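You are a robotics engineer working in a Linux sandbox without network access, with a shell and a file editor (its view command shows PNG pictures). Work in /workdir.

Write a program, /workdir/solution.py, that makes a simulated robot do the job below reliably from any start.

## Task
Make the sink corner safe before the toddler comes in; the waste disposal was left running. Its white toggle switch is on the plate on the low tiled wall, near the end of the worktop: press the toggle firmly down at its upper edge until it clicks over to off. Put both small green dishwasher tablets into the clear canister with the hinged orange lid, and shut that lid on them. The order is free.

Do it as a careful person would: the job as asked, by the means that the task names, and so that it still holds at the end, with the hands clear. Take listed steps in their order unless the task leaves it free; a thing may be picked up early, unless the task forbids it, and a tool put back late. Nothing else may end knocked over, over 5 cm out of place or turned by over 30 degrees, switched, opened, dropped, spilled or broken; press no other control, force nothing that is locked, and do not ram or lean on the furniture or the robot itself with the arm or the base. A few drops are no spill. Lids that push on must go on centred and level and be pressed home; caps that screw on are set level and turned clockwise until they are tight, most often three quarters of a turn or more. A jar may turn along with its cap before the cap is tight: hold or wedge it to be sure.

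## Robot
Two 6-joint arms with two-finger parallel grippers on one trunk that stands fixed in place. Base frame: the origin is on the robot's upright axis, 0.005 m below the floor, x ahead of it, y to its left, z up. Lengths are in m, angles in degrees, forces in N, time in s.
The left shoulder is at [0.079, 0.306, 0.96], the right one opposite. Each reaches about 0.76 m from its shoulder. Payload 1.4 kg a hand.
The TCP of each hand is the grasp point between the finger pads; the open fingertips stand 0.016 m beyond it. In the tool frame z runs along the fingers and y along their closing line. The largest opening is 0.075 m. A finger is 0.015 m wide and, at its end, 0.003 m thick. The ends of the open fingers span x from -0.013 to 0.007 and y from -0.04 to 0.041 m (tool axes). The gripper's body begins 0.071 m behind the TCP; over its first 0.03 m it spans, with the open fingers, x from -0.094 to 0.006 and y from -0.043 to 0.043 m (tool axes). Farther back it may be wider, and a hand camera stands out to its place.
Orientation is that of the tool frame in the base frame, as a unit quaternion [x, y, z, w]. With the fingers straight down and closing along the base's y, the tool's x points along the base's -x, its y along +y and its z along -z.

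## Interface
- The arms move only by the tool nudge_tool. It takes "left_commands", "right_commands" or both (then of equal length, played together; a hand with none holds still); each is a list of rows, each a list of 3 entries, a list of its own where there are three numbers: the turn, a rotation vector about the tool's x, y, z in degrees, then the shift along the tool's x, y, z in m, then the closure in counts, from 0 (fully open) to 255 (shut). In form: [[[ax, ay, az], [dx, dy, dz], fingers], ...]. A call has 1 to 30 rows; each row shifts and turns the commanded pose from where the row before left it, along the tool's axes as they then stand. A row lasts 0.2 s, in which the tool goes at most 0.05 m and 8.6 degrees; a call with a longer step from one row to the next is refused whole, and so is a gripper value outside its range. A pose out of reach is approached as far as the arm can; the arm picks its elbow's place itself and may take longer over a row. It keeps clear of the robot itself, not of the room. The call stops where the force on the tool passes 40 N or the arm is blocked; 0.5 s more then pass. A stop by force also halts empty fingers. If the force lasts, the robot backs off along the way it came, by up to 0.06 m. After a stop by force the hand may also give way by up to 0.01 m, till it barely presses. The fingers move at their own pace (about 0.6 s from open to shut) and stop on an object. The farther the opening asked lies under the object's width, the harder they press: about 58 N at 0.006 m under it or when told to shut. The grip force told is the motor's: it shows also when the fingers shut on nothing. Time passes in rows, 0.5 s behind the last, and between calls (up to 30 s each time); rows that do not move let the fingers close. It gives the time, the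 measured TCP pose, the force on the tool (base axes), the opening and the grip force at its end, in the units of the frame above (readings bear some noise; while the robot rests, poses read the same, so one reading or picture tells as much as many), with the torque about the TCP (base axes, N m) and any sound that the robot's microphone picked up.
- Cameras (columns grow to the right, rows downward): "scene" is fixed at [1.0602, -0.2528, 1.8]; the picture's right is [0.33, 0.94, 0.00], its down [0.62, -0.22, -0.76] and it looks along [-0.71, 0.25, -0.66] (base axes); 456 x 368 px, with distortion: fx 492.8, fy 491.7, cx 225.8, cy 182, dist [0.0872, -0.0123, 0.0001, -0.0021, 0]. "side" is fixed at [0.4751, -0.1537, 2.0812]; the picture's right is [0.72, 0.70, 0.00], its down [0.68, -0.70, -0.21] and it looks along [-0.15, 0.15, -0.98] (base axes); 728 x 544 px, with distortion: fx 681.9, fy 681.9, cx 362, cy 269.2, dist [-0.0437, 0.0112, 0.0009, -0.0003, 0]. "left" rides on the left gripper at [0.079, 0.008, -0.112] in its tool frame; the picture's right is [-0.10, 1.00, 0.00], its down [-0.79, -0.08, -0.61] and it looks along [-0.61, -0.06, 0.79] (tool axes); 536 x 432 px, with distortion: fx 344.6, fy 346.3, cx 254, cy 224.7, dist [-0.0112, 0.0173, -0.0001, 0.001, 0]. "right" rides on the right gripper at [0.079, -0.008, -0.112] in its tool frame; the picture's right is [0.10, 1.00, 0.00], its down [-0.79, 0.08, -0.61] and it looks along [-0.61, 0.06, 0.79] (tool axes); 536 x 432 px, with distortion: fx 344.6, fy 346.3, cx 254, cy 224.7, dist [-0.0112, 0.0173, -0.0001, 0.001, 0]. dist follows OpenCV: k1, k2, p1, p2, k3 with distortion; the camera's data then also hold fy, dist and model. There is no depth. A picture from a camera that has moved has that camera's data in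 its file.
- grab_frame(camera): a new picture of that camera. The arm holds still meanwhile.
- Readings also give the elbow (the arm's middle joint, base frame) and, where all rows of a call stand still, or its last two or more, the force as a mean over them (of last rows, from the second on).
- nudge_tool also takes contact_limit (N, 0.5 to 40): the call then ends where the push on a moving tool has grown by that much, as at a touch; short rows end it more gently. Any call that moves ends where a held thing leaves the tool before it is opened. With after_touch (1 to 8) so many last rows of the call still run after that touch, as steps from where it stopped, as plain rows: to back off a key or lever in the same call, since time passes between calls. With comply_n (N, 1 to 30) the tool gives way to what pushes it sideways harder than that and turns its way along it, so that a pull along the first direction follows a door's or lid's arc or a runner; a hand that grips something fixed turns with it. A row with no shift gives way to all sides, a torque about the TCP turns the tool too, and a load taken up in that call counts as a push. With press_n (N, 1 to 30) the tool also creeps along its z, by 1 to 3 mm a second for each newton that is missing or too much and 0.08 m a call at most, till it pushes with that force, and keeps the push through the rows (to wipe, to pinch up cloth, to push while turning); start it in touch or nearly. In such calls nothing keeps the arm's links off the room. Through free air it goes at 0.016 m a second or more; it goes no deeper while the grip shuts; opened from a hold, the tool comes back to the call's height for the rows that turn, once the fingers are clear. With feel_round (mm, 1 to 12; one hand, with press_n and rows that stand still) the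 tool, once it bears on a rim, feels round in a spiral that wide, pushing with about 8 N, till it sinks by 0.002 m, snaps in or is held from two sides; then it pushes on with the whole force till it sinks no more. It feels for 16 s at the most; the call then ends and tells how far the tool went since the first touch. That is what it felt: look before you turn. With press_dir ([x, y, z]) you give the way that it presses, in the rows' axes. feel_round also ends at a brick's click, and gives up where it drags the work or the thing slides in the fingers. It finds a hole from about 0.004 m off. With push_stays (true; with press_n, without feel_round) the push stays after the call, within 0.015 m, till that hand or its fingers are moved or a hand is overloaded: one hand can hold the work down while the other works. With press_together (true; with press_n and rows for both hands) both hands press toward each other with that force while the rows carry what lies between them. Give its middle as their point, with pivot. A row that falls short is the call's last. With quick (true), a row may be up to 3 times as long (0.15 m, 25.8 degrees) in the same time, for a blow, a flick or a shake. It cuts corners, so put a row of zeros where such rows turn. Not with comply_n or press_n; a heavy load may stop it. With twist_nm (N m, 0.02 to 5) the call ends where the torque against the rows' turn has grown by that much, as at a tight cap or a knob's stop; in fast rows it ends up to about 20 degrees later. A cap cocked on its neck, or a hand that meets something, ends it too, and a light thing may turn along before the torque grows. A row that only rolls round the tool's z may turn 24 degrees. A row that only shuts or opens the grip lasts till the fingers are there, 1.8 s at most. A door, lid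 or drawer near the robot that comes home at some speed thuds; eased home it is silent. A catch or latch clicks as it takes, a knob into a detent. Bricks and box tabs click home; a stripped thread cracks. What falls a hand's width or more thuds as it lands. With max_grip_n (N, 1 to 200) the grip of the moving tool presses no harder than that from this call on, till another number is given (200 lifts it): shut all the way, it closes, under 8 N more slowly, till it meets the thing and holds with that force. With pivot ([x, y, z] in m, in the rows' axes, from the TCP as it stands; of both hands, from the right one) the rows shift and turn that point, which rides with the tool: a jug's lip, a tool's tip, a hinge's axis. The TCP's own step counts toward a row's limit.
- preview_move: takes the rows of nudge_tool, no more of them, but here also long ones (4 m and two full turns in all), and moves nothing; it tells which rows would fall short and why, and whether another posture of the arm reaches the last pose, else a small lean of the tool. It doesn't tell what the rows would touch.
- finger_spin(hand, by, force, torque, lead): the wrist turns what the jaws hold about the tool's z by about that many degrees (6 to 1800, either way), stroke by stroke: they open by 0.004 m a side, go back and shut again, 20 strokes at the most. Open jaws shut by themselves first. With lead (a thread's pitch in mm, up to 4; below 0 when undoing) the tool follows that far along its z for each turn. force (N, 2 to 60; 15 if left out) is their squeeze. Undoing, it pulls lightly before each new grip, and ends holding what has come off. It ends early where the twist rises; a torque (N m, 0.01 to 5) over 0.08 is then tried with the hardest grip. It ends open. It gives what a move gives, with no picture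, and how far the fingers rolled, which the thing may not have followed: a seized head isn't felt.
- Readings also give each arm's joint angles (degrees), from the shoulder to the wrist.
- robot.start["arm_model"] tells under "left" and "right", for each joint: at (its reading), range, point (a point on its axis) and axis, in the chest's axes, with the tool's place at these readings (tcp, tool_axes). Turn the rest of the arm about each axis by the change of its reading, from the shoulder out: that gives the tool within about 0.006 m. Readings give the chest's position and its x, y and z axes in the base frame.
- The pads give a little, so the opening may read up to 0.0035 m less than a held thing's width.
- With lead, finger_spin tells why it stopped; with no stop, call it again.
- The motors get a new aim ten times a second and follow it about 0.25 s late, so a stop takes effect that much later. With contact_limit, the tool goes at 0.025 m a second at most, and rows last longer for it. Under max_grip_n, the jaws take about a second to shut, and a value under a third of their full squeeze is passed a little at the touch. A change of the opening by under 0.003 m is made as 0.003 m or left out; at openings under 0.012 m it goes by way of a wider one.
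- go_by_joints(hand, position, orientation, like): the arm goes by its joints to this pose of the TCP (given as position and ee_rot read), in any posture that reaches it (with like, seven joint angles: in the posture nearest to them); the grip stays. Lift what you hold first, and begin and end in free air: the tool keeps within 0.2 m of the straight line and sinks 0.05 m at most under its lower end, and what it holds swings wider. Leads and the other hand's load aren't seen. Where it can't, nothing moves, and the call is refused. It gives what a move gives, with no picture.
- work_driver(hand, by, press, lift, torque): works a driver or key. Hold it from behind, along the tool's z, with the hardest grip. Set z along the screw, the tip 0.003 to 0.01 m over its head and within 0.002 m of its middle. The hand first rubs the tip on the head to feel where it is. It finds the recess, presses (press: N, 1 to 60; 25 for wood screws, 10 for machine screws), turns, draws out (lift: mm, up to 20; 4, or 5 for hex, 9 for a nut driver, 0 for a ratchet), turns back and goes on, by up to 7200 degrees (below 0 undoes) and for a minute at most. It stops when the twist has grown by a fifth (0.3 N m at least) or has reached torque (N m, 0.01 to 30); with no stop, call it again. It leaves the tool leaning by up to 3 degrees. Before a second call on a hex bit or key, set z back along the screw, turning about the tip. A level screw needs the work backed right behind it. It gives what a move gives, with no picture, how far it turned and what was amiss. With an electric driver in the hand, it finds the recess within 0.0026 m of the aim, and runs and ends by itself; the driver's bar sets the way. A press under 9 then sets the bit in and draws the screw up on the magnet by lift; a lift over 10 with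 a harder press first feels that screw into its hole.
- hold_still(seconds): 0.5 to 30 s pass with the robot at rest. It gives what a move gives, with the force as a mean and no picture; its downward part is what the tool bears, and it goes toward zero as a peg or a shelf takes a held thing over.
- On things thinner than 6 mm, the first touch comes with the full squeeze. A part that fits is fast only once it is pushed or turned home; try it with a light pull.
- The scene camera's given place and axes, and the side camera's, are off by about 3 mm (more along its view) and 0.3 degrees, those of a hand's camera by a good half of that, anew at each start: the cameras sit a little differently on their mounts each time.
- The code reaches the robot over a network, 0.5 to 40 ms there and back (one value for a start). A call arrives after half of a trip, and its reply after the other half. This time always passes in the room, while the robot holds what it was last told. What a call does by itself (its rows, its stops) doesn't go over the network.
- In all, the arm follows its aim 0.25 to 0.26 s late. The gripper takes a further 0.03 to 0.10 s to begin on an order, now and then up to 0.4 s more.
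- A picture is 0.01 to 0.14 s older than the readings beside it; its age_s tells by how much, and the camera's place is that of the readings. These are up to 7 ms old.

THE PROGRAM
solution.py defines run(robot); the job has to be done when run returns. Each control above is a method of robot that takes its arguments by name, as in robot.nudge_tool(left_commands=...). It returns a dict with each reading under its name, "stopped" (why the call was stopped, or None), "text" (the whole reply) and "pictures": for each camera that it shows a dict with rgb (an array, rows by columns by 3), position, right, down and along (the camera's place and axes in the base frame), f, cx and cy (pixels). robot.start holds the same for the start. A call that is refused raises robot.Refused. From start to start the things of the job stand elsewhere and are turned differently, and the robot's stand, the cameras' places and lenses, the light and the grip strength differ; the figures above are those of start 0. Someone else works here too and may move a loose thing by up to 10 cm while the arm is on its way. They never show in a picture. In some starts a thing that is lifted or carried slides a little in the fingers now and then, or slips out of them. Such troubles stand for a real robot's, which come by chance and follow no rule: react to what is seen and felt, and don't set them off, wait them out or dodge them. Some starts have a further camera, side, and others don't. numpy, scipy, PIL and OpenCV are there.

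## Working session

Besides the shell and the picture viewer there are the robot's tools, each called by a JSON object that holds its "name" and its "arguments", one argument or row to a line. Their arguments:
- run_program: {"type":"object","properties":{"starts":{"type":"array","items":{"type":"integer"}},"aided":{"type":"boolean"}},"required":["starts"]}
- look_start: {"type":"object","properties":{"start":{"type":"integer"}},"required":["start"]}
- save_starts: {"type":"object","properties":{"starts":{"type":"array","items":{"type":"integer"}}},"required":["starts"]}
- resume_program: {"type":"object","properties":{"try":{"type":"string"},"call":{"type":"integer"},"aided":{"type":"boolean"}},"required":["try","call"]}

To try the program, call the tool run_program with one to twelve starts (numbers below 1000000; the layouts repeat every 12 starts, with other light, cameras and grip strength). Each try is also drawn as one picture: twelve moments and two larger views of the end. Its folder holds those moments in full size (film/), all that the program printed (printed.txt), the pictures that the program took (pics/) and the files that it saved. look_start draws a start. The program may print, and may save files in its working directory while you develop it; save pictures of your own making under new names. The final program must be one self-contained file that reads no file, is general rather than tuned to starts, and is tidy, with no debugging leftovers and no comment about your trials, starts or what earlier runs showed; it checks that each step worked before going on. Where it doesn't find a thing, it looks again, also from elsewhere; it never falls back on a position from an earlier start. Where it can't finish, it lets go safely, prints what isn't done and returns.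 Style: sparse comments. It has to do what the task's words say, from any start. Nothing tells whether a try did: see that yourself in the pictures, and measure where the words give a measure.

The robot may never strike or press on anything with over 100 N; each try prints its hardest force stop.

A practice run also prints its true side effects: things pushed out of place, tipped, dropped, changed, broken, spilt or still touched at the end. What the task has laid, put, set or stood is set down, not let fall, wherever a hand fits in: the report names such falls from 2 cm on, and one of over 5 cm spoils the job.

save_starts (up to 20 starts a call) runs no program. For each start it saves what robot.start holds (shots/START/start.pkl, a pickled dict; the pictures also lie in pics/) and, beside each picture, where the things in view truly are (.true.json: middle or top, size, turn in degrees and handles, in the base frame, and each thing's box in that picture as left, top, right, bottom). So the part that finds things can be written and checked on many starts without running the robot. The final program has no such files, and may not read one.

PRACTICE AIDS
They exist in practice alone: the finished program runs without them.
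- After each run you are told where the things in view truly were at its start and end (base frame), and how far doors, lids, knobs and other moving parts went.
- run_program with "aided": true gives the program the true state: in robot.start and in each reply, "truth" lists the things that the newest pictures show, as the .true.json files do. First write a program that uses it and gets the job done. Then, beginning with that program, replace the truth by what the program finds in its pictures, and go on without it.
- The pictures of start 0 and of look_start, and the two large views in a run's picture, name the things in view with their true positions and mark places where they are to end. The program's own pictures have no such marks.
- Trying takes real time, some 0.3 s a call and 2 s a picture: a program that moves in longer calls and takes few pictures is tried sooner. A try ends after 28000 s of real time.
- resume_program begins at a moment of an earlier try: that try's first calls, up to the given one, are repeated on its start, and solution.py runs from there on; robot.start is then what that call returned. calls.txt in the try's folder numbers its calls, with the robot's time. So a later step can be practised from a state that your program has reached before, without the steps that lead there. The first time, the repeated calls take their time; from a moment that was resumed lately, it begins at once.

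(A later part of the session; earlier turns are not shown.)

{"name": "run_program", "arguments": {
  "starts": [500008,999906,700008,700003,700013],
  "aided": true
}}

```text
start 500008: the program ran to its end; ended at 534 s after 355 calls; force stops 0; side effects: none; picture: runs/026_start500008/film.png
truly, at the start (base frame, m): disposal switch middle [0.812, -0.174, 1.025], turned to 40.0 degrees (shut 0.0, open 40.0); dishwasher tablet middle [0.605, 0.244, 0.914], turned -93.0 degrees; vacuum canister middle [0.572, 0.028, 0.955], turned -59.0 degrees; dishwasher tablet middle [0.439, 0.106, 0.914], turned -151.0 degrees; vacuum canister lid middle [0.647, 0.073, 1.064], turned to 100.0 degrees (shut 0.0, open 100.0); dishwasher start button middle [0.412, 0.172, 0.782], slid to -0.0 (shut 0.0, open 0.002); dishwasher program dial middle [0.615, 0.362, 0.788], turned to 0.0 degrees (shut 0.0, open 240.0); drying mat middle [0.64, 0.068, 0.909], its own corners [[0.851, 0.115, 0.912], [0.72, 0.262, 0.911], [0.447, 0.034, 0.909], [0.562, -0.124, 0.909]], 97% lying open; vacuum canister pump middle [0.708, 0.11, 1.038], slid to -0.0 (shut 0.0, open 0.03); pacifier middle [0.763, 0.143, 0.931], turned 140.0 degrees
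truly, at the end (base frame, m): disposal switch middle [0.812, -0.174, 1.017], turned to -0.0 degrees (shut 0.0, open 40.0); dishwasher tablet middle [0.595, 0.042, 0.924], turned -131.0 degrees; vacuum canister middle [0.571, 0.027, 0.955], turned -59.0 degrees; dishwasher tablet middle [0.574, 0.021, 0.931], turned 139.0 degrees; vacuum canister lid middle [0.568, 0.026, 1.009], turned to -0.0 degrees (shut 0.0, open 100.0); vacuum indicator peg middle [0.524, 0.041, 1.019], slid to -0.0 (shut 0.0, open 0.01); vacuum canister pump middle [0.579, 0.032, 1.085], slid to -0.0 (shut 0.0, open 0.03); vacuum canister release button middle [0.561, -0.021, 1.016], slid to -0.0 (shut 0.0, open 0.004); drying mat middle [0.639, 0.068, 0.909], its own corners [[0.851, 0.115, 0.912], [0.72, 0.262, 0.911], [0.446, 0.033, 0.909], [0.562, -0.124, 0.909]], 97% lying open
truly, parts that move: disposal switch turns from 0 (shut) to 40 (open) degrees: 40 at the start, -0 to 40 on the way, -0 at the end; vacuum canister lid turns from 0 (shut) to 100 (open) degrees: 100 at the start, -0 to 100 on the way, -0 at the end; dishwasher start button slides from 0 (shut) to 2 (open) mm: -0 at the start, -0 to -0 on the way, -0 at the end; dishwasher program dial turns from 0 (shut) to 240 (open) degrees: 0 at the start, 0 to 0 on the way, 0 at the end; vacuum canister pump slides from 0 (shut) to 30 (open) mm: -0 at the start, -0 to -0 on the way, -0 at the end; vacuum indicator peg slides from 0 (shut) to 10 (open) mm: -0 at the start, -0 to -0 on the way, -0 at the end; vacuum canister release button slides from 0 (shut) to 4 (open) mm: -0 at the start, -0 to -0 on the way, -0 at the end
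   heard 64 click
store_tablets: the tablet is not where it was seen
store_tablets: the tablet slipped out
store_tablets: the tablet is not where it was seen
store_tablets: the canister has moved
   heard 332 thud

start 999906: the program ran to its end; ended at 404 s after 241 calls; force stops 0; side effects: none; picture: runs/026_start999906/film.png
truly, at the start (base frame, m): disposal switch middle [0.767, -0.036, 1.036], turned to 40.0 degrees (shut 0.0, open 40.0); dishwasher tablet middle [0.56, 0.472, 0.925], turned -171.0 degrees; vacuum canister middle [0.617, 0.175, 0.966], turned 144.0 degrees; dishwasher tablet middle [0.475, 0.321, 0.925], turned 68.0 degrees; vacuum canister lid middle [0.564, 0.105, 1.076], turned to 100.0 degrees (shut 0.0, open 100.0); dishwasher start button middle [0.364, 0.307, 0.793], slid to -0.0 (shut 0.0, open 0.002); drying mat middle [0.605, 0.21, 0.92], its own corners [[0.806, 0.242, 0.922], [0.689, 0.401, 0.922], [0.404, 0.16, 0.92], [0.55, 0.02, 0.92]], 95% lying open; vacuum canister pump middle [0.522, 0.047, 1.05], slid to -0.0 (shut 0.0, open 0.03); vacuum canister release button middle [0.528, 0.117, 1.103], slid to -0.0 (shut 0.0, open 0.004); crumb tin middle [0.414, -0.722, 1.027], turned -155.0 degrees; pacifier middle [0.725, 0.278, 0.94], turned 125.0 degrees
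truly, at the end (base frame, m): disposal switch middle [0.767, -0.036, 1.028], turned to -0.0 degrees (shut 0.0, open 40.0); dishwasher tablet middle [0.628, 0.192, 0.935], turned 142.0 degrees; vacuum canister middle [0.617, 0.175, 0.966], turned 144.0 degrees; dishwasher tablet middle [0.633, 0.191, 0.95], turned -31.0 degrees; vacuum canister lid middle [0.619, 0.178, 1.021], turned to -0.0 degrees (shut 0.0, open 100.0); vacuum canister release button middle [0.608, 0.224, 1.027], slid to -0.0 (shut 0.0, open 0.004); vacuum canister pump middle [0.611, 0.169, 1.096], slid to -0.0 (shut 0.0, open 0.03); drying mat middle [0.605, 0.21, 0.92], its own corners [[0.806, 0.242, 0.922], [0.689, 0.401, 0.922], [0.404, 0.159, 0.92], [0.549, 0.019, 0.92]], 96% lying open; vacuum indicator peg middle [0.666, 0.181, 1.03], slid to -0.0 (shut 0.0, open 0.01); pacifier middle [0.725, 0.278, 0.94], turned 125.0 degrees; crumb tin middle [0.414, -0.722, 1.027], turned -155.0 degrees
truly, parts that move: disposal switch turns from 0 (shut) to 40 (open) degrees: 40 at the start, -0 to 40 on the way, -0 at the end; vacuum canister lid turns from 0 (shut) to 100 (open) degrees: 100 at the start, -0 to 100 on the way, -0 at the end; dishwasher start button slides from 0 (shut) to 2 (open) mm: -0 at the start, -0 to -0 on the way, -0 at the end; vacuum canister pump slides from 0 (shut) to 30 (open) mm: -0 at the start, -0 to -0 on the way, -0 at the end; vacuum canister release button slides from 0 (shut) to 4 (open) mm: -0 at the start, -0 to -0 on the way, -0 at the end; vacuum indicator peg slides from 0 (shut) to 10 (open) mm: -0 at the start, -0 to -0 on the way, -0 at the end; dishwasher program dial turns from 0 (shut) to 240 (open) degrees: 0 at the start, 0 to 0 on the way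, 0 at the end; dishwasher power button slides from 0 (shut) to 2 (open) mm: -0 at the start, -0 to -0 on the way, -0 at the end
   heard 69 click
switch_off: the toggle did not click over
store_tablets: the tablet slipped out
store_tablets: the canister has moved
   heard 219 thud

start 700008: the program ran to its end; ended at 443 s after 274 calls; force stops 0; side effects: none; picture: runs/026_start700008/film.png
truly, at the start (base frame, m): disposal switch middle [0.476, -0.261, 1.029], turned to 40.0 degrees (shut 0.0, open 40.0); dishwasher tablet middle [0.588, 0.18, 0.917], turned 57.0 degrees; vacuum canister middle [0.454, 0.03, 0.959], turned 20.0 degrees; dishwasher tablet middle [0.514, 0.233, 0.917], turned -48.0 degrees; vacuum canister lid middle [0.424, 0.112, 1.068], turned to 100.0 degrees (shut 0.0, open 100.0); dishwasher start button middle [0.398, 0.263, 0.786], slid to -0.0 (shut 0.0, open 0.002); vacuum canister pump middle [0.399, 0.18, 1.042], slid to -0.0 (shut 0.0, open 0.03); vacuum canister release button middle [0.454, 0.136, 1.096], slid to -0.0 (shut 0.0, open 0.004); vacuum indicator peg middle [0.385, 0.114, 1.096], slid to -0.0 (shut 0.0, open 0.01); drying mat middle [0.51, 0.042, 0.913], its own corners [[0.692, -0.072, 0.915], [0.701, 0.128, 0.914], [0.337, 0.144, 0.913], [0.325, -0.045, 0.913]], 97% lying open; tea box middle [-0.19, -0.539, 0.865], turned -178.0 degrees
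truly, at the end (base frame, m): disposal switch middle [0.476, -0.261, 1.021], turned to -0.0 degrees (shut 0.0, open 40.0); dishwasher tablet middle [0.459, 0.005, 0.928], turned 91.0 degrees; vacuum canister middle [0.454, 0.029, 0.958], turned 20.0 degrees; dishwasher tablet middle [0.46, 0.015, 0.943], turned 22.0 degrees; vacuum canister lid middle [0.455, 0.027, 1.013], turned to -0.0 degrees (shut 0.0, open 100.0); vacuum indicator peg middle [0.432, -0.014, 1.022], slid to -0.0 (shut 0.0, open 0.01); vacuum canister pump middle [0.451, 0.038, 1.088], slid to -0.0 (shut 0.0, open 0.03); vacuum canister release button middle [0.499, 0.011, 1.02], slid to -0.0 (shut 0.0, open 0.004); drying mat middle [0.51, 0.042, 0.913], its own corners [[0.692, -0.072, 0.915], [0.701, 0.128, 0.914], [0.337, 0.144, 0.913], [0.325, -0.045, 0.913]], 97% lying open; pacifier middle [0.655, 0.013, 0.934], turned 93.0 degrees; bottle nipple middle [0.68, -0.172, 0.937], turned 91.0 degrees; plastic cup middle [0.775, -0.08, 1.006], turned 91.0 degrees; shelf riser middle [0.403, -0.429, 1.225], turned 91.0 degrees; pill bottle middle [0.39, -0.387, 1.36], turned 106.0 degrees; pill bottle middle [0.436, -0.387, 1.367], turned 112.0 degrees; travel tumbler middle [0.543, -0.448, 1.22], turned 91.0 degrees
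truly, parts that move: disposal switch turns from 0 (shut) to 40 (open) degrees: 40 at the start, -0 to 40 on the way, -0 at the end; vacuum canister lid turns from 0 (shut) to 100 (open) degrees: 100 at the start, -0 to 100 on the way, -0 at the end; dishwasher start button slides from 0 (shut) to 2 (open) mm: -0 at the start, -0 to -0 on the way, -0 at the end; vacuum canister pump slides from 0 (shut) to 30 (open) mm: -0 at the start, -0 to -0 on the way, -0 at the end; vacuum canister release button slides from 0 (shut) to 4 (open) mm: -0 at the start, -0 to -0 on the way, -0 at the end; vacuum indicator peg slides from 0 (shut) to 10 (open) mm: -0 at the start, -0 to -0 on the way, -0 at the end; dishwasher program dial turns from 0 (shut) to 240 (open) degrees: 0 at the start, 0 to 0 on the way, 0 at the end; dishwasher power button slides from 0 (shut) to 2 (open) mm: -0 at the start, -0 to -0 on the way, -0 at the end
   heard 77 click
store_tablets: the tablet is not where it was seen
store_tablets: the tablet slipped out
   heard 257 thud

start 700003: the program ran to its end; ended at 373 s after 231 calls; force stops 0; side effects: none; picture: runs/026_start700003/film.png
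truly, at the start (base frame, m): disposal switch middle [0.495, -0.325, 1.031], turned to 40.0 degrees (shut 0.0, open 40.0); dishwasher tablet middle [0.699, 0.192, 0.919], turned 121.0 degrees; vacuum canister middle [0.452, -0.011, 0.961], turned -153.0 degrees; dishwasher tablet middle [0.507, 0.179, 0.919], turned -119.0 degrees; vacuum canister lid middle [0.492, -0.089, 1.07], turned to 100.0 degrees (shut 0.0, open 100.0); dishwasher start button middle [0.395, 0.195, 0.788], slid to -0.0 (shut 0.0, open 0.002); shelf riser middle [0.429, -0.497, 1.227], turned 93.0 degrees; medicine basket middle [0.429, -0.497, 1.389], turned 93.0 degrees; pill bottle middle [0.415, -0.455, 1.362], turned 108.0 degrees; travel tumbler middle [0.57, -0.509, 1.222], turned 93.0 degrees; pill bottle middle [0.413, -0.502, 1.379], turned 93.0 degrees; pill bottle middle [0.417, -0.549, 1.369], turned 90.0 degrees; cocoa tin middle [-0.106, -0.641, 1.022], turned -149.0 degrees; pill bottle middle [0.417, -0.595, 1.362], turned 117.0 degrees; pill bottle middle [0.458, -0.5, 1.364], turned 118.0 degrees; pill bottle middle [0.461, -0.453, 1.369], turned 114.0 degrees
truly, at the end (base frame, m): disposal switch middle [0.495, -0.325, 1.023], turned to -0.0 degrees (shut 0.0, open 40.0); dishwasher tablet middle [0.469, -0.034, 0.937], turned 125.0 degrees; vacuum canister middle [0.452, -0.01, 0.96], turned -153.0 degrees; dishwasher tablet middle [0.461, -0.001, 0.93], turned -145.0 degrees; vacuum canister lid middle [0.451, -0.007, 1.015], turned to -0.0 degrees (shut 0.0, open 100.0); vacuum canister pump middle [0.456, -0.018, 1.09], slid to -0.0 (shut 0.0, open 0.03); vacuum indicator peg middle [0.469, 0.036, 1.025], slid to -0.0 (shut 0.0, open 0.01); vacuum canister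 release button middle [0.405, 0.003, 1.022], slid to -0.0 (shut 0.0, open 0.004); pill bottle middle [0.415, -0.455, 1.362], turned 108.0 degrees; pill bottle middle [0.461, -0.453, 1.369], turned 114.0 degrees; shelf riser middle [0.429, -0.497, 1.227], turned 93.0 degrees; pill bottle cap middle [0.415, -0.455, 1.399], turned 108.0 degrees; medicine basket middle [0.429, -0.497, 1.389], turned 93.0 degrees; pill bottle middle [0.413, -0.502, 1.379], turned 93.0 degrees; pill bottle middle [0.458, -0.5, 1.364], turned 118.0 degrees; travel tumbler middle [0.57, -0.509, 1.222], turned 93.0 degrees
truly, parts that move: disposal switch turns from 0 (shut) to 40 (open) degrees: 40 at the start, -0 to 40 on the way, -0 at the end; vacuum canister lid turns from 0 (shut) to 100 (open) degrees: 100 at the start, -0 to 100 on the way, -0 at the end; dishwasher start button slides from 0 (shut) to 2 (open) mm: -0 at the start, -0 to -0 on the way, -0 at the end; dishwasher program dial turns from 0 (shut) to 240 (open) degrees: 0 at the start, 0 to 0 on the way, 0 at the end; vacuum canister pump slides from 0 (shut) to 30 (open) mm: -0 at the start, -0 to -0 on the way, -0 at the end; dishwasher power button slides from 0 (shut) to 2 (open) mm: -0 at the start, -0 to -0 on the way, -0 at the end; vacuum canister release button slides from 0 (shut) to 4 (open) mm: -0 at the start, -0 to -0 on the way, -0 at the end; vacuum indicator peg slides from 0 (shut) to 10 (open) mm: -0 at the start, -0 to -0 on the way, -0 at the end
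   heard 66 click
store_tablets: the tablet is not where it was seen
store_tablets: the tablet slipped out
   heard 213 thud

start 700013: the program ran to its end; ended at 529 s after 325 calls; force stops 0; side effects: none; picture: runs/026_start700013/film.png
truly, at the start (base frame, m): disposal switch middle [0.551, -0.308, 1.031], turned to 40.0 degrees (shut 0.0, open 40.0); dishwasher tablet middle [0.654, 0.191, 0.92], turned 33.0 degrees; vacuum canister middle [0.549, -0.096, 0.96], turned 82.0 degrees; dishwasher tablet middle [0.571, 0.15, 0.92], turned 12.0 degrees; vacuum canister lid middle [0.462, -0.088, 1.069], turned to 100.0 degrees (shut 0.0, open 100.0); dishwasher start button middle [0.415, 0.204, 0.788], slid to -0.0 (shut 0.0, open 0.002); vacuum canister pump middle [0.391, -0.077, 1.044], slid to -0.0 (shut 0.0, open 0.03); vacuum indicator peg middle [0.442, -0.123, 1.095], slid to -0.0 (shut 0.0, open 0.01); dishwasher program dial middle [0.69, 0.246, 0.794], turned to 0.0 degrees (shut 0.0, open 240.0); vacuum canister release button middle [0.455, -0.052, 1.099], slid to -0.0 (shut 0.0, open 0.004); drying mat middle [0.558, -0.008, 0.915], its own corners [[0.75, -0.099, 0.917], [0.741, 0.094, 0.917], [0.364, 0.073, 0.915], [0.402, -0.125, 0.915]], 96% lying open; pacifier middle [0.699, -0.027, 0.935], turned 91.0 degrees; bottle nipple middle [0.744, -0.197, 0.94], turned 97.0 degrees
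truly, at the end (base frame, m): disposal switch middle [0.551, -0.308, 1.023], turned to -0.0 degrees (shut 0.0, open 40.0); dishwasher tablet middle [0.576, -0.112, 0.934], turned -8.0 degrees; vacuum canister middle [0.549, -0.096, 0.96], turned 82.0 degrees; dishwasher tablet middle [0.583, -0.14, 0.927], turned 82.0 degrees; vacuum canister lid middle [0.552, -0.099, 1.014], turned to -0.0 degrees (shut 0.0, open 100.0); vacuum canister pump middle [0.539, -0.102, 1.089], slid to -0.0 (shut 0.0, open 0.03); pill bottle middle [0.48, -0.443, 1.362], turned 112.0 degrees; shelf riser middle [0.497, -0.484, 1.227], turned 97.0 degrees; vacuum indicator peg middle [0.576, -0.14, 1.022], slid to -0.0 (shut 0.0, open 0.01); pill bottle middle [0.525, -0.438, 1.37], turned 118.0 degrees; pill bottle cap middle [0.48, -0.443, 1.399], turned 112.0 degrees; medicine basket middle [0.497, -0.484, 1.389], turned 97.0 degrees; pill bottle middle [0.482, -0.49, 1.38], turned 97.0 degrees; pill bottle cap middle [0.525, -0.438, 1.414], turned 118.0 degrees; pill bottle middle [0.526, -0.485, 1.365], turned 122.0 degrees; vacuum canister release button middle [0.586, -0.068, 1.023], slid to -0.0 (shut 0.0, open 0.004)
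truly, parts that move: disposal switch turns from 0 (shut) to 40 (open) degrees: 40 at the start, -0 to 40 on the way, -0 at the end; vacuum canister lid turns from 0 (shut) to 100 (open) degrees: 100 at the start, -0 to 100 on the way, -0 at the end; dishwasher start button slides from 0 (shut) to 2 (open) mm: -0 at the start, -0 to -0 on the way, -0 at the end; vacuum canister pump slides from 0 (shut) to 30 (open) mm: -0 at the start, -0 to -0 on the way, -0 at the end; vacuum indicator peg slides from 0 (shut) to 10 (open) mm: -0 at the start, -0 to -0 on the way, -0 at the end; dishwasher program dial turns from 0 (shut) to 240 (open) degrees: 0 at the start, 0 to 0 on the way, 0 at the end; vacuum canister release button slides from 0 (shut) to 4 (open) mm: -0 at the start, -0 to -0 on the way, -0 at the end
   heard 66 click
store_tablets: the tablet is not where it was seen
store_tablets: the canister has moved
store_tablets: the tablet slipped out
   heard 304 thud
```

```bash
cd /workdir; cat dev/build.py; wc -l dev/src/*.py; ls runs | tail -20; grep -n -i toggle runs/026_start999906/notes.txt | head -30; cat runs/026_start999906/printed.txt
```

```text
import glob,sys
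src=''.join(open(f).read() for f in sorted(glob.glob('/workdir/src/*.py')))
open('/workdir/dev/sol.py','w').write(src)
if len(sys.argv)>1:
    extra=''.join(open('/workdir/dev/'+f).read() for f in sys.argv[1:] if f!='final')
    open('/workdir/solution.py','w').write(src+extra)
022_start264110
022_start319583
022_start377124
022_start425868
022_start481339
022_start536071
022_start592646
023_start120000
023_start130011
023_start140008
023_start150005
023_start160002
023_start170012
023_start180009
023_start190014
026_start500008
026_start700003
026_start700008
026_start700013
026_start999906
17: 57    97 toggle -0.24
25: 73   135 toggle -0.12
26: 73   135 PRINT switch_off: the toggle did not click over
32: 83   152 toggle 0.35
   heard 69 click
switch_off: the toggle did not click over
store_tablets: the tablet slipped out
store_tablets: the canister has moved
   heard 219 thudwc: 'dev/src/*.py': No such file or directory
```

```bash
cd /workdir/dev; cat src/a_head.py src/b_shapes.py src/c_arm.py
```

```text
cat: src/a_head.py: No such file or directory
cat: src/b_shapes.py: No such file or directory
cat: src/c_arm.py: No such file or directory
```

```bash
cd /workdir; wc -l src/*.py; cat src/a_head.py src/b_shapes.py src/c_arm.py
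```

```text
   78 src/a_head.py
  136 src/b_shapes.py
  135 src/c_arm.py
  199 src/d_vision.py
  347 src/e_world.py
  176 src/f_space.py
  296 src/g_moves.py
  149 src/h_driver.py
  342 src/i_job.py
 1858 total
"""Switches the waste disposal off, puts both dishwasher tablets into the canister and shuts its lid.

Poses are 4 x 4 matrices, lengths metres, angles radians. Known shapes are fitted to the
pictures, and every approach is corrected by the hand's own camera.
"""
from functools import reduce

import cv2
import numpy as np
from numpy.linalg import inv, norm
from scipy.spatial.distance import cdist
from scipy.spatial.transform import Rotation

DEG = np.pi / 180
X, Y, Z = np.eye(3)
RNG = np.random.default_rng(0)


class Trouble(Exception):
    """A step did not work out."""


class NoWay(Trouble):
    """No free way leads to a posture."""


# ---------------------------------------------------------------- geometry

def unit(v):
    v = np.asarray(v, float)
    return v / (norm(v, axis=-1, keepdims=True) + 1e-12)


def pose(position=(0, 0, 0), rotation=np.eye(3)):
    position = np.asarray(position, float)
    T = np.zeros(np.broadcast_shapes(position.shape[:-1], rotation.shape[:-2]) + (4, 4))
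    T[..., :3, :3], T[..., :3, 3], T[..., 3, 3] = rotation, position, 1
    return T


def shift(x, y, z):
    return pose(np.stack(np.broadcast_arrays(x, y, z), -1))


def turn(axis, angle=1.0):
    vector = np.asarray(angle, float)[..., None] * axis
    matrix = Rotation.from_rotvec(vector.reshape(-1, 3)).as_matrix()
    return pose(rotation=matrix.reshape(vector.shape + (3,)))


def turn_of(T):
    return Rotation.from_matrix(T[..., :3, :3].reshape(-1, 3, 3)).as_rotvec().reshape(T.shape[:-2] + (3,))


def upright(state):
    return pose(state[..., :3]) @ turn(Z, state[..., 3])


def axes(z, x):
    z = unit(z)
    x = unit(x - z * np.sum(x * z, -1, keepdims=True))
    z = np.broadcast_to(z, x.shape)
    return np.stack([x, np.cross(z, x), z], -1)


def at(T):
    return T[..., :3, 3]


def apply(T, points):
    points = np.asarray(points, float)
    if points.ndim == 1:
        return T[..., :3, :3] @ points + at(T)
    return points @ np.swapaxes(T[..., :3, :3], -1, -2) + at(T)[..., None, :]


def wrap(angle, period=2 * np.pi):
    return (angle + period / 2) % period - period / 2


# ---------------------------------------------------------------- shapes
# Room frame: origin in the toggle's pivot, x along the wall away from the worktop's end, y out of the wall.

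TOP, END, FRONT = -0.116, -0.165, 0.546
MAT = [-0.16, 0.2, TOP, 0.23, 0.41, -0.112]
RACK = [0.255, 0.0, TOP, 1.0, 0.26, 0.15]
FURNITURE = np.array([
    MAT, RACK,
    [END, -0.01, -1.1, 2.0, FRONT, TOP],           # worktop
    [-0.153, -0.125, -1.1, 2.0, -0.006, 0.1],      # low wall
    [-0.076, -0.01, -0.039, 0.024, 0.0, 0.039],    # switch plate
    [END, -0.6, 0.076, 2.0, 0.011, 0.108],         # raised top
    [-0.16, -0.6, 0.1, 0.01, -0.02, 0.55],         # shelf riser
    [0.0, -0.6, 0.1, 0.35, -0.14, 0.4],            # cups and kettle
    [0.37, 0.25, TOP, 1.0, 0.39, 0.15],            # bottles
    [0.17, 0.06, TOP, 0.24, 0.135, -0.055],        # bottle nipple
    [0.155, 0.245, TOP, 0.22, 0.315, -0.07],       # pacifier
    [-0.14, 0.5, -0.4, 0.5, 0.565, -0.2],          # dishwasher controls
    [-0.13, 0.5, -0.38, 0.5, 0.62, -0.27],         # dishwasher handle
    [-2.0, -0.7, -1.1, -0.53, -0.17, 1.0],         # pantry
    [-2.0, -1.0, -1.1, 2.0, -0.54, 1.0],           # wall
])


def edge_points(pitch, lines):
    """Rows of: point, tangent, way to the brighter side (none for a dark joint), surface normal."""
    return np.array([np.r_[point, unit(np.subtract(b, a)), bright, normal] for a, b, bright, normal in lines
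                     for point in np.linspace(a, b, 2 * int(norm(np.subtract(b, a)) / pitch) + 1)[1::2]])


TILES, UNDER, JOINT = -0.0064, TOP - 0.02, 0 * X
WORKTOP_EDGES = edge_points(0.016, [
    ((END, 0, TOP), (END, FRONT, TOP), X, Z), ((END, FRONT, TOP), (0.7, FRONT, TOP), -Y, Z),
    ((END, 0, UNDER), (END, FRONT, UNDER), Z, -5 * X), ((END, FRONT, UNDER), (0.7, FRONT, UNDER), Z, 5 * Y),
    ((END, -0.4, 0.107), (END, 0.01, 0.107), X, Z), ((END, 0.01, 0.107), (0.4, 0.01, 0.107), Z - Y, Y)])
WALL_EDGES = edge_points(0.009, [
    ((-0.0755, -0.001, -0.0385), (0.0235, -0.001, -0.0385), Z, Y),
    ((-0.0755, TILES, 0.0385), (0.0235, TILES, 0.0385), -Z, Y),
    ((-0.0755, -0.001, -0.0385), (-0.0755, -0.001, 0.0385), X, Y),
    ((0.0235, -0.001, -0.0385), (0.0235, -0.001, 0.0385), -X, Y),
    ((-0.1513, TILES, -0.11), (-0.1513, TILES, 0.07), X, Y),
    ((0.145, TILES, -0.035), (0.145, TILES, 0.035), JOINT, Y),
    *(((a, TILES, z), (b, TILES, z), JOINT, Y) for z in (-0.037, 0.0387) for a, b in ((-0.15, -0.085), (0.03, 0.25))),
    *(((x, TILES, a), (x, TILES, b), JOINT, Y)
      for x in (-0.0827, 0.0693, 0.221) for a, b in ((-0.112, -0.042), (0.042, 0.07)))])


class Prism:
    """An upright block with rounded corners; its outline may be padded all round."""

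    def __init__(self, middle, half, corner, heights, coloured=False, hinged=False, pitch=0.009, padding=0):
        self.middle, self.half, self.corner, self.heights = middle, half, corner, heights
        self.coloured, self.hinged, self.padding = coloured, hinged, padding
        arc = np.linspace(0.01, 0.99, 5) if corner else [0.5]
        angles = np.concatenate([(k + np.array(arc)) * np.pi / 2 for k in range(4)])
        rays = np.c_[np.cos(angles), np.sin(angles), 0 * angles]
        ring = np.r_[middle, 0] + np.sign(rays) * (np.r_[half, 0] - corner) + corner * rays
        following = np.roll(ring, -1, 0)
        outward = unit(np.cross(following - ring, Z))
        self.normals = np.r_[outward, [-Z, Z]]
        self.offsets = np.r_[np.sum(outward * ring, 1), -heights[0], heights[1]]
        lines = [(a + z * Z, b + z * Z) for z in heights for a, b in zip(ring, following) if norm(b - a) > 0.0015]
        lines += [(a + heights[0] * Z, a + heights[1] * Z) for a in ring]
        self.edges = np.array([np.r_[p, unit(b - a)] for a, b in lines
                               for p in np.linspace(a, b, 2 * max(1, round(norm(b - a) / pitch)) + 1)[1::2]])

    def outline(self, x, y):
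        dx = np.abs(x - self.middle[0]) - (self.half[0] - self.corner)
        dy = np.abs(y - self.middle[1]) - (self.half[1] - self.corner)
        return beyond(dx, dy) - self.corner

    def distance(self, x, y, z):
        return beyond(self.outline(x, y), np.maximum(self.heights[0] - z, z - self.heights[1]))

    def hit(self, origin, rays):
        """How far along each ray the block begins."""
        slope = rays @ self.normals.T + 1e-15
        t = (self.offsets - self.normals @ origin) / slope
        enter, leave = np.where(slope < 0, t, 0).max(-1), np.where(slope > 0, t, np.inf).min(-1)
        return np.where(enter < leave, enter, np.inf)


def beyond(*gaps):
    """Signed distance to a box, from the signed distances along its axes."""
    return np.sqrt(sum(np.maximum(g, 0) ** 2 for g in gaps)) + np.minimum(reduce(np.maximum, gaps), 0)


def box_distance(points, boxes):
    x = np.ascontiguousarray(np.moveaxis(points, -1, 0), np.float32)
    return np.min([beyond(*(np.maximum(box[k] - x[k], x[k] - box[k + 3]) for k in range(3)))
                   for box in np.float32(boxes)], 0)


def mat_distance(points):
    return box_distance(points * [1, 1, 0], [MAT + np.r_[-Z, Z]])


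def brink_distance(points):
    return np.minimum(points[..., 0] - END, FRONT - points[..., 1])


# Canister frame: origin in the middle of the rim, hinge on the +y side. Hinged parts are given from the hinge.
HINGE, DEPTH, FLOOR, WIDE_OPEN = 0.066, 0.088, -0.084, 100 * DEG
BOWL = Prism((0, 0), (0.0625, 0.065), 0.025, (-DEPTH, 0))
HOLLOW = Prism((0, 0), (0.058, 0.0605), 0.024, (FLOOR, 1))
LID = [
    Prism((0, -0.069), (0.0647, 0.0638), 0.03, (0, 0.012), True, True),
    Prism((0, -0.069), (0.0614, 0.0605), 0.0265, (0.012, 0.0146), True, True),
    Prism((0, -0.141), (0.0213, 0.0135), 0, (0.0053, 0.0128), True, True),           # tab
    Prism((0, 0), (0.035, 0.004), 0, (-0.004, 0.004), True, True),                   # hinge
    Prism((0, 0.066), (0.0304, 0.0024), 0, (-0.03, 0), True),                        # hinge plate
    Prism((0, -0.0555), (0.0214, 0.0214), 0.0214, (0.081, 0.0905), True, True),      # pump knob
    Prism((0, -0.0555), (0.007, 0.007), 0.007, (0.045, 0.081), False, True),         # pump rod
    Prism((0, -0.0555), (0.022, 0.022), 0.022, (0.0146, 0.045), False, True),        # pump body
    Prism((0.036, -0.099), (0.009, 0.009), 0.009, (0.0146, 0.022), False, True),     # release button
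    Prism((-0.036, -0.099), (0.005, 0.005), 0.005, (0.0146, 0.028), False, True),    # indicator peg
]

TOGGLE = Prism((0, 0.017), (0.005, 0.007), 0, (-0.0035, 0.0035), pitch=0.002)

THICK = 0.015
TABLET = [Prism((0, 0), (0.0153, 0.0103), 0, (0.0045, 0.0048), True, pitch=0.003, padding=0.0027),
          Prism((0, 0), (0.0153, 0.0103), 0, (-0.0048, -0.0009), pitch=0.003, padding=0.0027)]
TABLET_HALF = np.array([0.018, 0.013, THICK / 2])
TABLET_CORNERS = TABLET_HALF * [(x, y, z) for x in (-1, 1) for y in (-1, 1) for z in (-1, 1)]
TABLET_RESTS = [pose(), turn(X, np.pi), turn(X, np.pi / 2), turn(Y, np.pi / 2)]


def lid_pose(angle):
    return shift(0, HINGE, 0) @ turn(-X, angle)


def lid_distance(coordinates):
    return np.min([part.distance(*coordinates) for part in LID if part.hinged], 0)


# ---------------------------------------------------------------- arms

OPEN = 0.075
FOLDED = np.array([0, -35, 125, 30, 0, 0]) * DEG
TUCKED = np.array([0, -50, 130, 52, 0, 0]) * DEG
TIP = np.array([0.0, 0, 0.013])
WRIST = np.array([-0.044, 0, -0.1663])
SHOULDER, UPPER, FORE, CRANK, NECK = 0.02, 0.264, 0.245, 0.06, 0.074


def beads(first, last, count):
    return np.linspace(first, last, count)


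LINK_BALLS = [beads((0, 0, 0.09, 0.045), (0, 0, UPPER, 0.055), 4),
              beads((-CRANK, 0, 0.03, 0.05), (-CRANK, 0, FORE, 0.04), 6),
              beads((-0.04, 0, 0.025, 0.035), (-0.065, 0, NECK, 0.042), 2)]
PALM_BALLS = np.concatenate([
    beads((-0.044, 0, -0.178, 0.04), (-0.044, 0, -0.103, 0.032), 4), [(-0.072, 0, -0.1, 0.025)],
    *[beads((-0.003, y, -0.078, 0.009), (-0.085, y, -0.078, 0.009), 4) for y in (-0.036, 0.036)],
    beads((-0.003, 0, -0.123, 0.0075), (0.066, 0, -0.123, 0.0075), 7), [(0.089, 0, -0.123, 0.021)]])
FINGER_BALLS = np.array([
    (0.003, 0.0015, 0.0135, 0.003), (-0.005, 0.0015, 0.0135, 0.003), (0.0025, 0.002, 0.006, 0.004),
    (-0.013, 0.002, 0.005, 0.004), (0.002, 0.003, -0.003, 0.005), (-0.02, 0.003, -0.004, 0.005),
    (0.001, 0.005, -0.013, 0.006), (-0.028, 0.004, -0.013, 0.006), (0, 0.008, -0.024, 0.008),
    (-0.019, 0.006, -0.022, 0.008), (-0.037, 0.005, -0.024, 0.008), (-0.001, 0.011, -0.038, 0.01),
    (-0.025, 0.01, -0.039, 0.01), (-0.048, 0.008, -0.038, 0.01), (-0.002, 0.015, -0.055, 0.012),
    (-0.03, 0.014, -0.056, 0.012), (-0.06, 0.014, -0.055, 0.012), (-0.084, 0.014, -0.063, 0.013)])
TABLET_BALLS = np.r_[beads((-0.01, 0, 0, THICK / 2), (0.01, 0, 0, THICK / 2), 3), np.c_[TABLET_CORNERS, np.zeros(8)]]
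LINKS = slice(0, sum(map(len, LINK_BALLS)))
BODY = slice(0, LINKS.stop + len(PALM_BALLS))
FINGERS = slice(BODY.stop, BODY.stop + 2 * len(FINGER_BALLS))
FINGER_CORNERS = np.array([
    (0.005, 0, 0.017), (-0.007, 0, 0.017), (0.005, 0.004, 0.017), (0.007, 0, -0.075), (0.007, 0.024, -0.058),
    (0.007, 0.024, -0.075), (-0.075, 0, -0.056), (-0.094, 0, -0.075), (-0.094, 0.024, -0.075)])


class Arm:
    """Joint values are: base yaw, three pitches, wrist yaw, roll."""

    def __init__(self, name, start):
        model = start["arm_model"][name]
        self.name = name
        self.sign = np.sign(model["axis"][0][2])
        self.base = np.array(start["chest position"]) + [*model["point"][0][:2], model["point"][1][2]]
        self.low, self.high = np.sort([self.joints(ends) for ends in np.transpose(model["range"])], 0)
        self.low[2] = np.arctan2(CRANK, FORE) + 2 * DEG
        self.update(start)
        self.mount = inv(self.read_pose) @ camera_pose(start["pictures"][name])
        self.command, self.aim, self.trim, self.opening = self.read_pose, self.read, 0, OPEN
        self.home, self.held, self.held_up = FOLDED, None, None

    def joints(self, angles):
        a = np.array(angles, float)
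        return np.array([self.sign * a[0], a[1], a[3], a[4], self.sign * (a[5] - 90), self.sign * a[6]]) * DEG

    def update(self, reply):
        position, orientation, angles, self.width = (
            reply[f"{self.name}_{key}"] for key in ("position", "ee_rot", "joint angles", "width"))
        self.reading = dict(position=position, orientation=orientation, like=angles)
        self.read, self.read_pose = self.joints(angles), pose(position, Rotation.from_quat(orientation).as_matrix())

    @property
    def lag(self):
        return norm(at(self.command - self.read_pose))

    @property
    def gripping(self):
        return self.opening == 0 and 0.009 < self.width < 0.047

    def check_hold(self):
        if self.held is not None and not self.gripping:
            self.held = None
            raise Trouble("the tablet slipped out")

    def take(self, tool, tablet):
        self.held, self.held_up = inv(tool) @ tablet, tool[2, :3]
        self.held[1, 3] = 0

    def links(self, q):
        upper = pose(self.base) @ turn(Z, q[..., 0]) @ shift(SHOULDER, 0, 0) @ turn(Y, q[..., 1])
        fore = upper @ shift(0, 0, UPPER) @ turn(Y, q[..., 2])
        neck = fore @ shift(-CRANK, 0, FORE) @ turn(Y, q[..., 3])
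        return upper, fore, neck, neck @ shift(0, 0, NECK) @ turn(X, q[..., 4]) @ turn(Z, q[..., 5]) @ pose(-WRIST)

    def forward(self, q):
        return self.links(q)[3]

    def inverse(self, T):
        """Joint values for a pose; out of reach, the elbow's value falls below its range."""
        wrist = apply(T, WRIST) - self.base
        yaw = np.arctan2(wrist[..., 1], wrist[..., 0])
        R = turn(-Z, yaw) @ T
        pitch = np.arctan2(R[..., 0, 2], R[..., 2, 2])
        out = np.hypot(wrist[..., 0], wrist[..., 1]) - SHOULDER - NECK * np.sin(pitch)
        up = wrist[..., 2] - NECK * np.cos(pitch)
        fore = np.hypot(CRANK, FORE)
        cosine = (out ** 2 + up ** 2 - UPPER ** 2 - fore ** 2) / (2 * UPPER * fore)
        bend = np.arccos(np.clip(cosine, -1, 1))
        shoulder = np.arctan2(out, up) - np.arctan2(fore * np.sin(bend), UPPER + fore * np.cos(bend))
        elbow = bend + np.arctan2(CRANK, FORE)
        return np.stack([yaw, shoulder, elbow - np.maximum(cosine - 1, 0), wrap(pitch - shoulder - elbow),
                         np.arcsin(np.clip(-R[..., 1, 2], -1, 1)), np.arctan2(R[..., 1, 0], R[..., 1, 1])], -1)

    def wrist_ahead(self, q):
        """How far the wrist stands before the base's axis, on which the base's yaw is undefined."""
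        x, y, _ = np.moveaxis(apply(self.forward(q), WRIST) - self.base, -1, 0)
        return x * np.cos(q[..., 0]) + y * np.sin(q[..., 0])

    def slack(self, q):
        """How far the joints are from their limits; a nearly straight elbow leaves little reach to spare."""
        bend = q[..., 2] - self.low[2]
        return np.minimum(np.minimum(q - self.low, self.high - q).min(-1), 0.7 * bend ** 2)

    def aimed(self, point, angles, local=TIP):
        """The pose with a point of the tool at the given point; pitch, yaw and roll count from the arm's plane."""
        x, y, _ = np.moveaxis(point - self.base, -1, 0)
        return (pose(point) @ turn(Z, np.arctan2(y, x)) @ turn(Y, angles[..., 0]) @ turn(X, angles[..., 1])
                @ turn(Z, angles[..., 2]) @ pose(-local))

    def balls(self, q, width):
        """Centres and radii of balls that cover the arm, its fingers and a held tablet."""
        finger = FINGER_BALLS + [0, width / 2, 0, 0]
        hand = np.r_[PALM_BALLS, finger, finger * [1, -1, 1, 1]]
        if self.held is not None:
            hand = np.r_[hand, np.c_[apply(self.held, TABLET_BALLS[:, :3]), TABLET_BALLS[:, 3]]]
        groups = LINK_BALLS + [hand]
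        centres = [apply(T, group[:, :3]) for T, group in zip(self.links(q), groups)]
        return np.concatenate(centres, -2), np.concatenate(groups)[:, 3]


def camera_pose(picture):
    return pose(picture["position"], axes(picture["along"], np.array(picture["right"])))
```

```bash
cd /workdir; cat src/d_vision.py
```

```text
# ---------------------------------------------------------------- pictures

class View:
    """An undistorted picture, with the arms' readings at its time."""

    def __init__(self, name, picture, arms):
        self.name, self.arm = name, arms.get(name)
        self.postures = [(arm, arm.read.copy(), arm.width) for arm in arms.values()]
        self.focal = np.array([picture["f"], picture.get("fy", picture["f"])])
        self.centre = np.array([picture["cx"], picture["cy"]])
        lens = np.r_[np.c_[np.diag(self.focal), self.centre], [Z]], np.array(picture.get("dist", [0] * 5), float)
        rgb = np.ascontiguousarray(picture["rgb"])
        self.rgb = cv2.undistort(rgb, *lens).astype(np.float32)
        self.pose = camera_pose(picture)
        valid = cv2.undistort(np.full(rgb.shape[:2], 255, np.uint8), *lens)
        if self.arm:
            self.read = self.arm.read.copy()
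            self.mount = inv(self.arm.forward(self.read)) @ self.pose
            finger = FINGER_CORNERS + [0, self.arm.width / 2, 0]
            rail = [(0.003, y, z) for y in (-0.045, 0.045) for z in (-0.062, -0.1)]
            for part in (finger, finger * [1, -1, 1], rail):
                corners = self.pixels(apply(inv(self.arm.mount), part))
                cv2.fillConvexPoly(valid, cv2.convexHull(corners.astype(np.int32)), 0)
        self.valid = (cv2.erode(valid, np.ones((9, 9), np.uint8), borderValue=0) > 250).astype(np.float32)
        self.fields = {}

    def pixels(self, points):
        return np.clip(points[..., :2] / np.maximum(points[..., 2:], 1e-3) * self.focal + self.centre, -9999, 9999)

    def channel(self, colour):
        red, green, blue = np.moveaxis(self.rgb, 2, 0)
        if colour == "orange":
            return 5 * (red - green) / np.sqrt(red + green + 40)
        if colour == "green":
            return np.maximum(8 * (green - 0.7 * red - 0.3 * blue) / np.sqrt(red + green + 40), -2)
        return np.log((red + green + blue) / 3 + 25) / 0.012

    def edge(self, colour, blur, pixels, normals, joint):
        """Strength of the expected edge or dark line at the pixels, and of any such thing there."""
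        if (colour, blur) not in self.fields:
            dy, dx = np.gradient(cv2.GaussianBlur(self.channel(colour), (0, 0), blur) * blur)
            dxy, dxx = np.gradient(1.5 * blur * dx)
            dyy = np.gradient(1.5 * blur * dy, axis=0)
            self.fields[colour, blur] = [np.dstack(d) * self.valid[..., None] for d in ((dx, dy), (dxx, dxy, dyy))]
        slopes, bends = self.fields[colour, blur]
        nx, ny = normals[..., 0], normals[..., 1]
        dx, dy = np.moveaxis(sample(slopes, pixels), -1, 0)
        wanted, whole = dx * nx + dy * ny, np.sqrt(dx * dx + dy * dy)
        if joint.any():
            dxx, dxy, dyy = np.moveaxis(sample(bends, pixels), -1, 0)
            wanted = np.where(joint, dxx * nx * nx + 2 * dxy * nx * ny + dyy * ny * ny, wanted)
            whole = np.where(joint, np.sqrt(dxx * dxx + 2 * dxy * dxy + dyy * dyy), whole)
        return wanted, whole


def sample(image, pixels):
    grid = pixels.astype(np.float32).reshape(-1, pixels.shape[-2], 2)
    return cv2.remap(image, grid, None, cv2.INTER_LINEAR).reshape(pixels.shape[:-1] + image.shape[2:])


class Thing:
    """Something whose outline can be fitted: the room, the canister or a tablet."""

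    def __init__(self, name, colour, parts):
        self.name, self.colour, self.parts = name, colour, parts


class Tablet(Thing):
    """A tablet at a spot of the room frame, resting on one of its faces."""

    def __init__(self, spot, yaw, rest=pose()):
        super().__init__("tablet", "green", TABLET)
        self.spot, self.yaw, self.rest = spot, yaw, rest

    @property
    def place(self):
        return upright(np.r_[self.spot, self.yaw]) @ self.rest

    def apart(self, others):
        return all(norm(self.spot - other.spot) > 0.023 for other in others)


WORKTOP = Thing("room", "grey", WORKTOP_EDGES)
ROOM = Thing("room", "grey", np.r_[WORKTOP_EDGES, WALL_EDGES])
CANISTER = Thing("canister", "orange", LID)


class Outline:
    """The edges of a thing that one view should show in a given state of the world."""

    def __init__(self, world, thing, view, state):
        self.world, self.thing, self.view = world, thing, view
        frames, eye = world.frames(thing, state), at(world.camera(view, state))
        if thing.name == "room":
            rows, hinged = thing.parts, np.zeros(len(thing.parts), bool)
            facing = np.sum(unit(apply(inv(frames[0]), eye) - rows[:, :3]) * rows[:, 9:], 1)
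            weight = np.clip(6 * facing - 1, 0, 1)
        else:
            rows, hinged = self.colour_borders(frames, eye)
            weight = np.ones(len(rows))
        self.rows, self.hinged, self.weight = rows, hinged, weight
        self.joint = ~rows[:, 6:9].any(1)
        self.side = np.ones(len(rows))
        if len(rows):
            pixels, normals = self.trace(state)
            inward = self.project(state, rows[:, :3] + 1e-3 * rows[:, 6:9])[0] - pixels
            self.side = np.where(np.sum(inward * normals, 1) < 0, -1, 1)

    def colour_borders(self, frames, eye):
        parts, eyes = self.thing.parts, [apply(inv(T), eye) for T in frames]
        rows = np.concatenate([part.edges for part in parts])
        hinged = np.concatenate([[part.hinged] * len(part.edges) for part in parts])
        T = np.array(frames)[hinged.astype(int)]
        rays = rows[:, :3] - np.array(eyes)[hinged.astype(int)]
        across = unit(np.cross(rays, rows[:, 3:]))
        rays = np.einsum("nij,snj->sni", T[:, :3, :3], np.array([rays + 5e-5 * across, rays - 5e-5 * across]))
        depth = np.array([p.hit(eyes[p.hinged], rays @ frames[p.hinged][:3, :3]) for p in parts])
        coloured = np.array([p.coloured for p in parts])[depth.argmin(0)] & np.isfinite(depth.min(0))
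        border = coloured[0] != coloured[1]
        inward = np.where(coloured[0, :, None], across, -across)
        rows[:, :3] += inward * [[-p.padding if p.coloured else p.padding] for p in parts for _ in p.edges]
        return np.c_[rows, inward][border], hinged[border]

    def project(self, states, *point_sets):
        to_camera = inv(self.world.camera(self.view, states))
        frames = [to_camera @ T for T in self.world.frames(self.thing, states)]
        return [self.view.pixels(self.carry(frames, points)) for points in point_sets or [self.rows[:, :3]]]

    def carry(self, frames, points):
        moved = apply(frames[0], points)
        if self.hinged.any():
            moved[..., self.hinged, :] = apply(frames[1], points[self.hinged])
        return moved

    def trace(self, states):
        pixels, ahead = self.project(states, self.rows[:, :3], self.rows[:, :3] + 1e-3 * self.rows[:, 3:6])
        return pixels, unit(ahead - pixels)[..., ::-1] * [1, -1] * self.side[:, None]

    def hide(self, state):
        """Drops what lies outside the picture or behind an arm or the lid."""
        if len(self.rows):
            points = self.carry(self.world.frames(self.thing, state), self.rows[:, :3])
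            shown = sample(self.view.valid, self.project(state)[0]) > 0.9
            self.weight = self.weight * (shown & self.world.in_sight(self.view, points, self.thing))
        return self

    def score(self, states, blur):
        wanted, whole = self.view.edge(self.thing.colour, blur, *self.trace(states), self.joint)
        return (wanted / (whole + 1) * np.abs(wanted) / (whole + 1e-6)) @ self.weight

    def match(self, state, reach):
        """For each point the nearby edge in the picture, its normal, and how good it is."""
        pixels, normals = self.trace(state)
        steps = np.linspace(-2.5, 2.5, 31) * reach
        wanted, whole = self.view.edge(self.thing.colour, 1, pixels + steps[:, None, None] * normals,
                                       normals, self.joint)
        peak = (wanted >= np.roll(wanted, 1, 0)) & (wanted > np.roll(wanted, -1, 0)) & (wanted > 0)
        peak[[0, -1]] = False
        merit = peak * (wanted / (whole + 1)) ** 2 * np.exp(-0.5 * (steps[:, None] / reach) ** 2)
        best, each = merit.argmax(0), np.arange(len(pixels))
        before, top, after = (wanted[best + k, each] for k in (-1, 0, 1))
        between = np.clip(0.5 * (after - before) / np.maximum(2 * top - before - after, 1e-9), -0.5, 0.5)
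        offset = steps[best] + (steps[1] - steps[0]) * between
        return pixels + offset[:, None] * normals, normals, merit[best, each] * self.weight


class Fit:
    """The state that best explains a thing's edges in some views, given a prior."""

    def __init__(self, world, thing, views, state, mean, cov, reaches=(4, 3, 2, 1.5, 1.5)):
        self.thing = thing
        used = world.involved(thing, views)
        prior = inv(cov[np.ix_(used, used)])
        nudges = np.r_[np.zeros((1, len(state))), 1e-5 * np.eye(len(state))[used]]
        state = state.copy()
        for reach in reaches:
            info, pull = prior.copy(), prior @ (mean - state)[used]
            self.matched, self.expected = np.zeros(len(views)), np.zeros(len(views))
            for k, view in enumerate(views):
                outline = Outline(world, thing, view, state).hide(state)
                if outline.weight.any():
                    found, normals, merit = outline.match(state, reach)
                    miss = np.sum((outline.project(state + nudges)[0] - found) * normals, -1)
                    slope = (miss[1:] - miss[0]) / 1e-5
                    weighted = slope * merit / (1.3 * reach) ** 2
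                    info, pull = info + weighted @ slope.T, pull - weighted @ miss[0]
                    self.matched[k], self.expected[k] = merit.sum(), outline.weight.sum()
            state[used] += np.linalg.solve(info, pull)
        change = (state - mean)[used]
        gain = cov[:, used] @ prior
        self.state = mean + gain @ change
        self.cov = cov - gain @ (cov[np.ix_(used, used)] - inv(info)) @ gain.T
        self.cov = (self.cov + self.cov.T) / 2
        self.surprise = change @ prior @ change
        self.support = self.matched.sum()
        self.share = self.support / max(self.expected.sum(), 1)
        self.merit = self.support - 0.2 * self.expected.sum() - 0.1 * self.surprise
```

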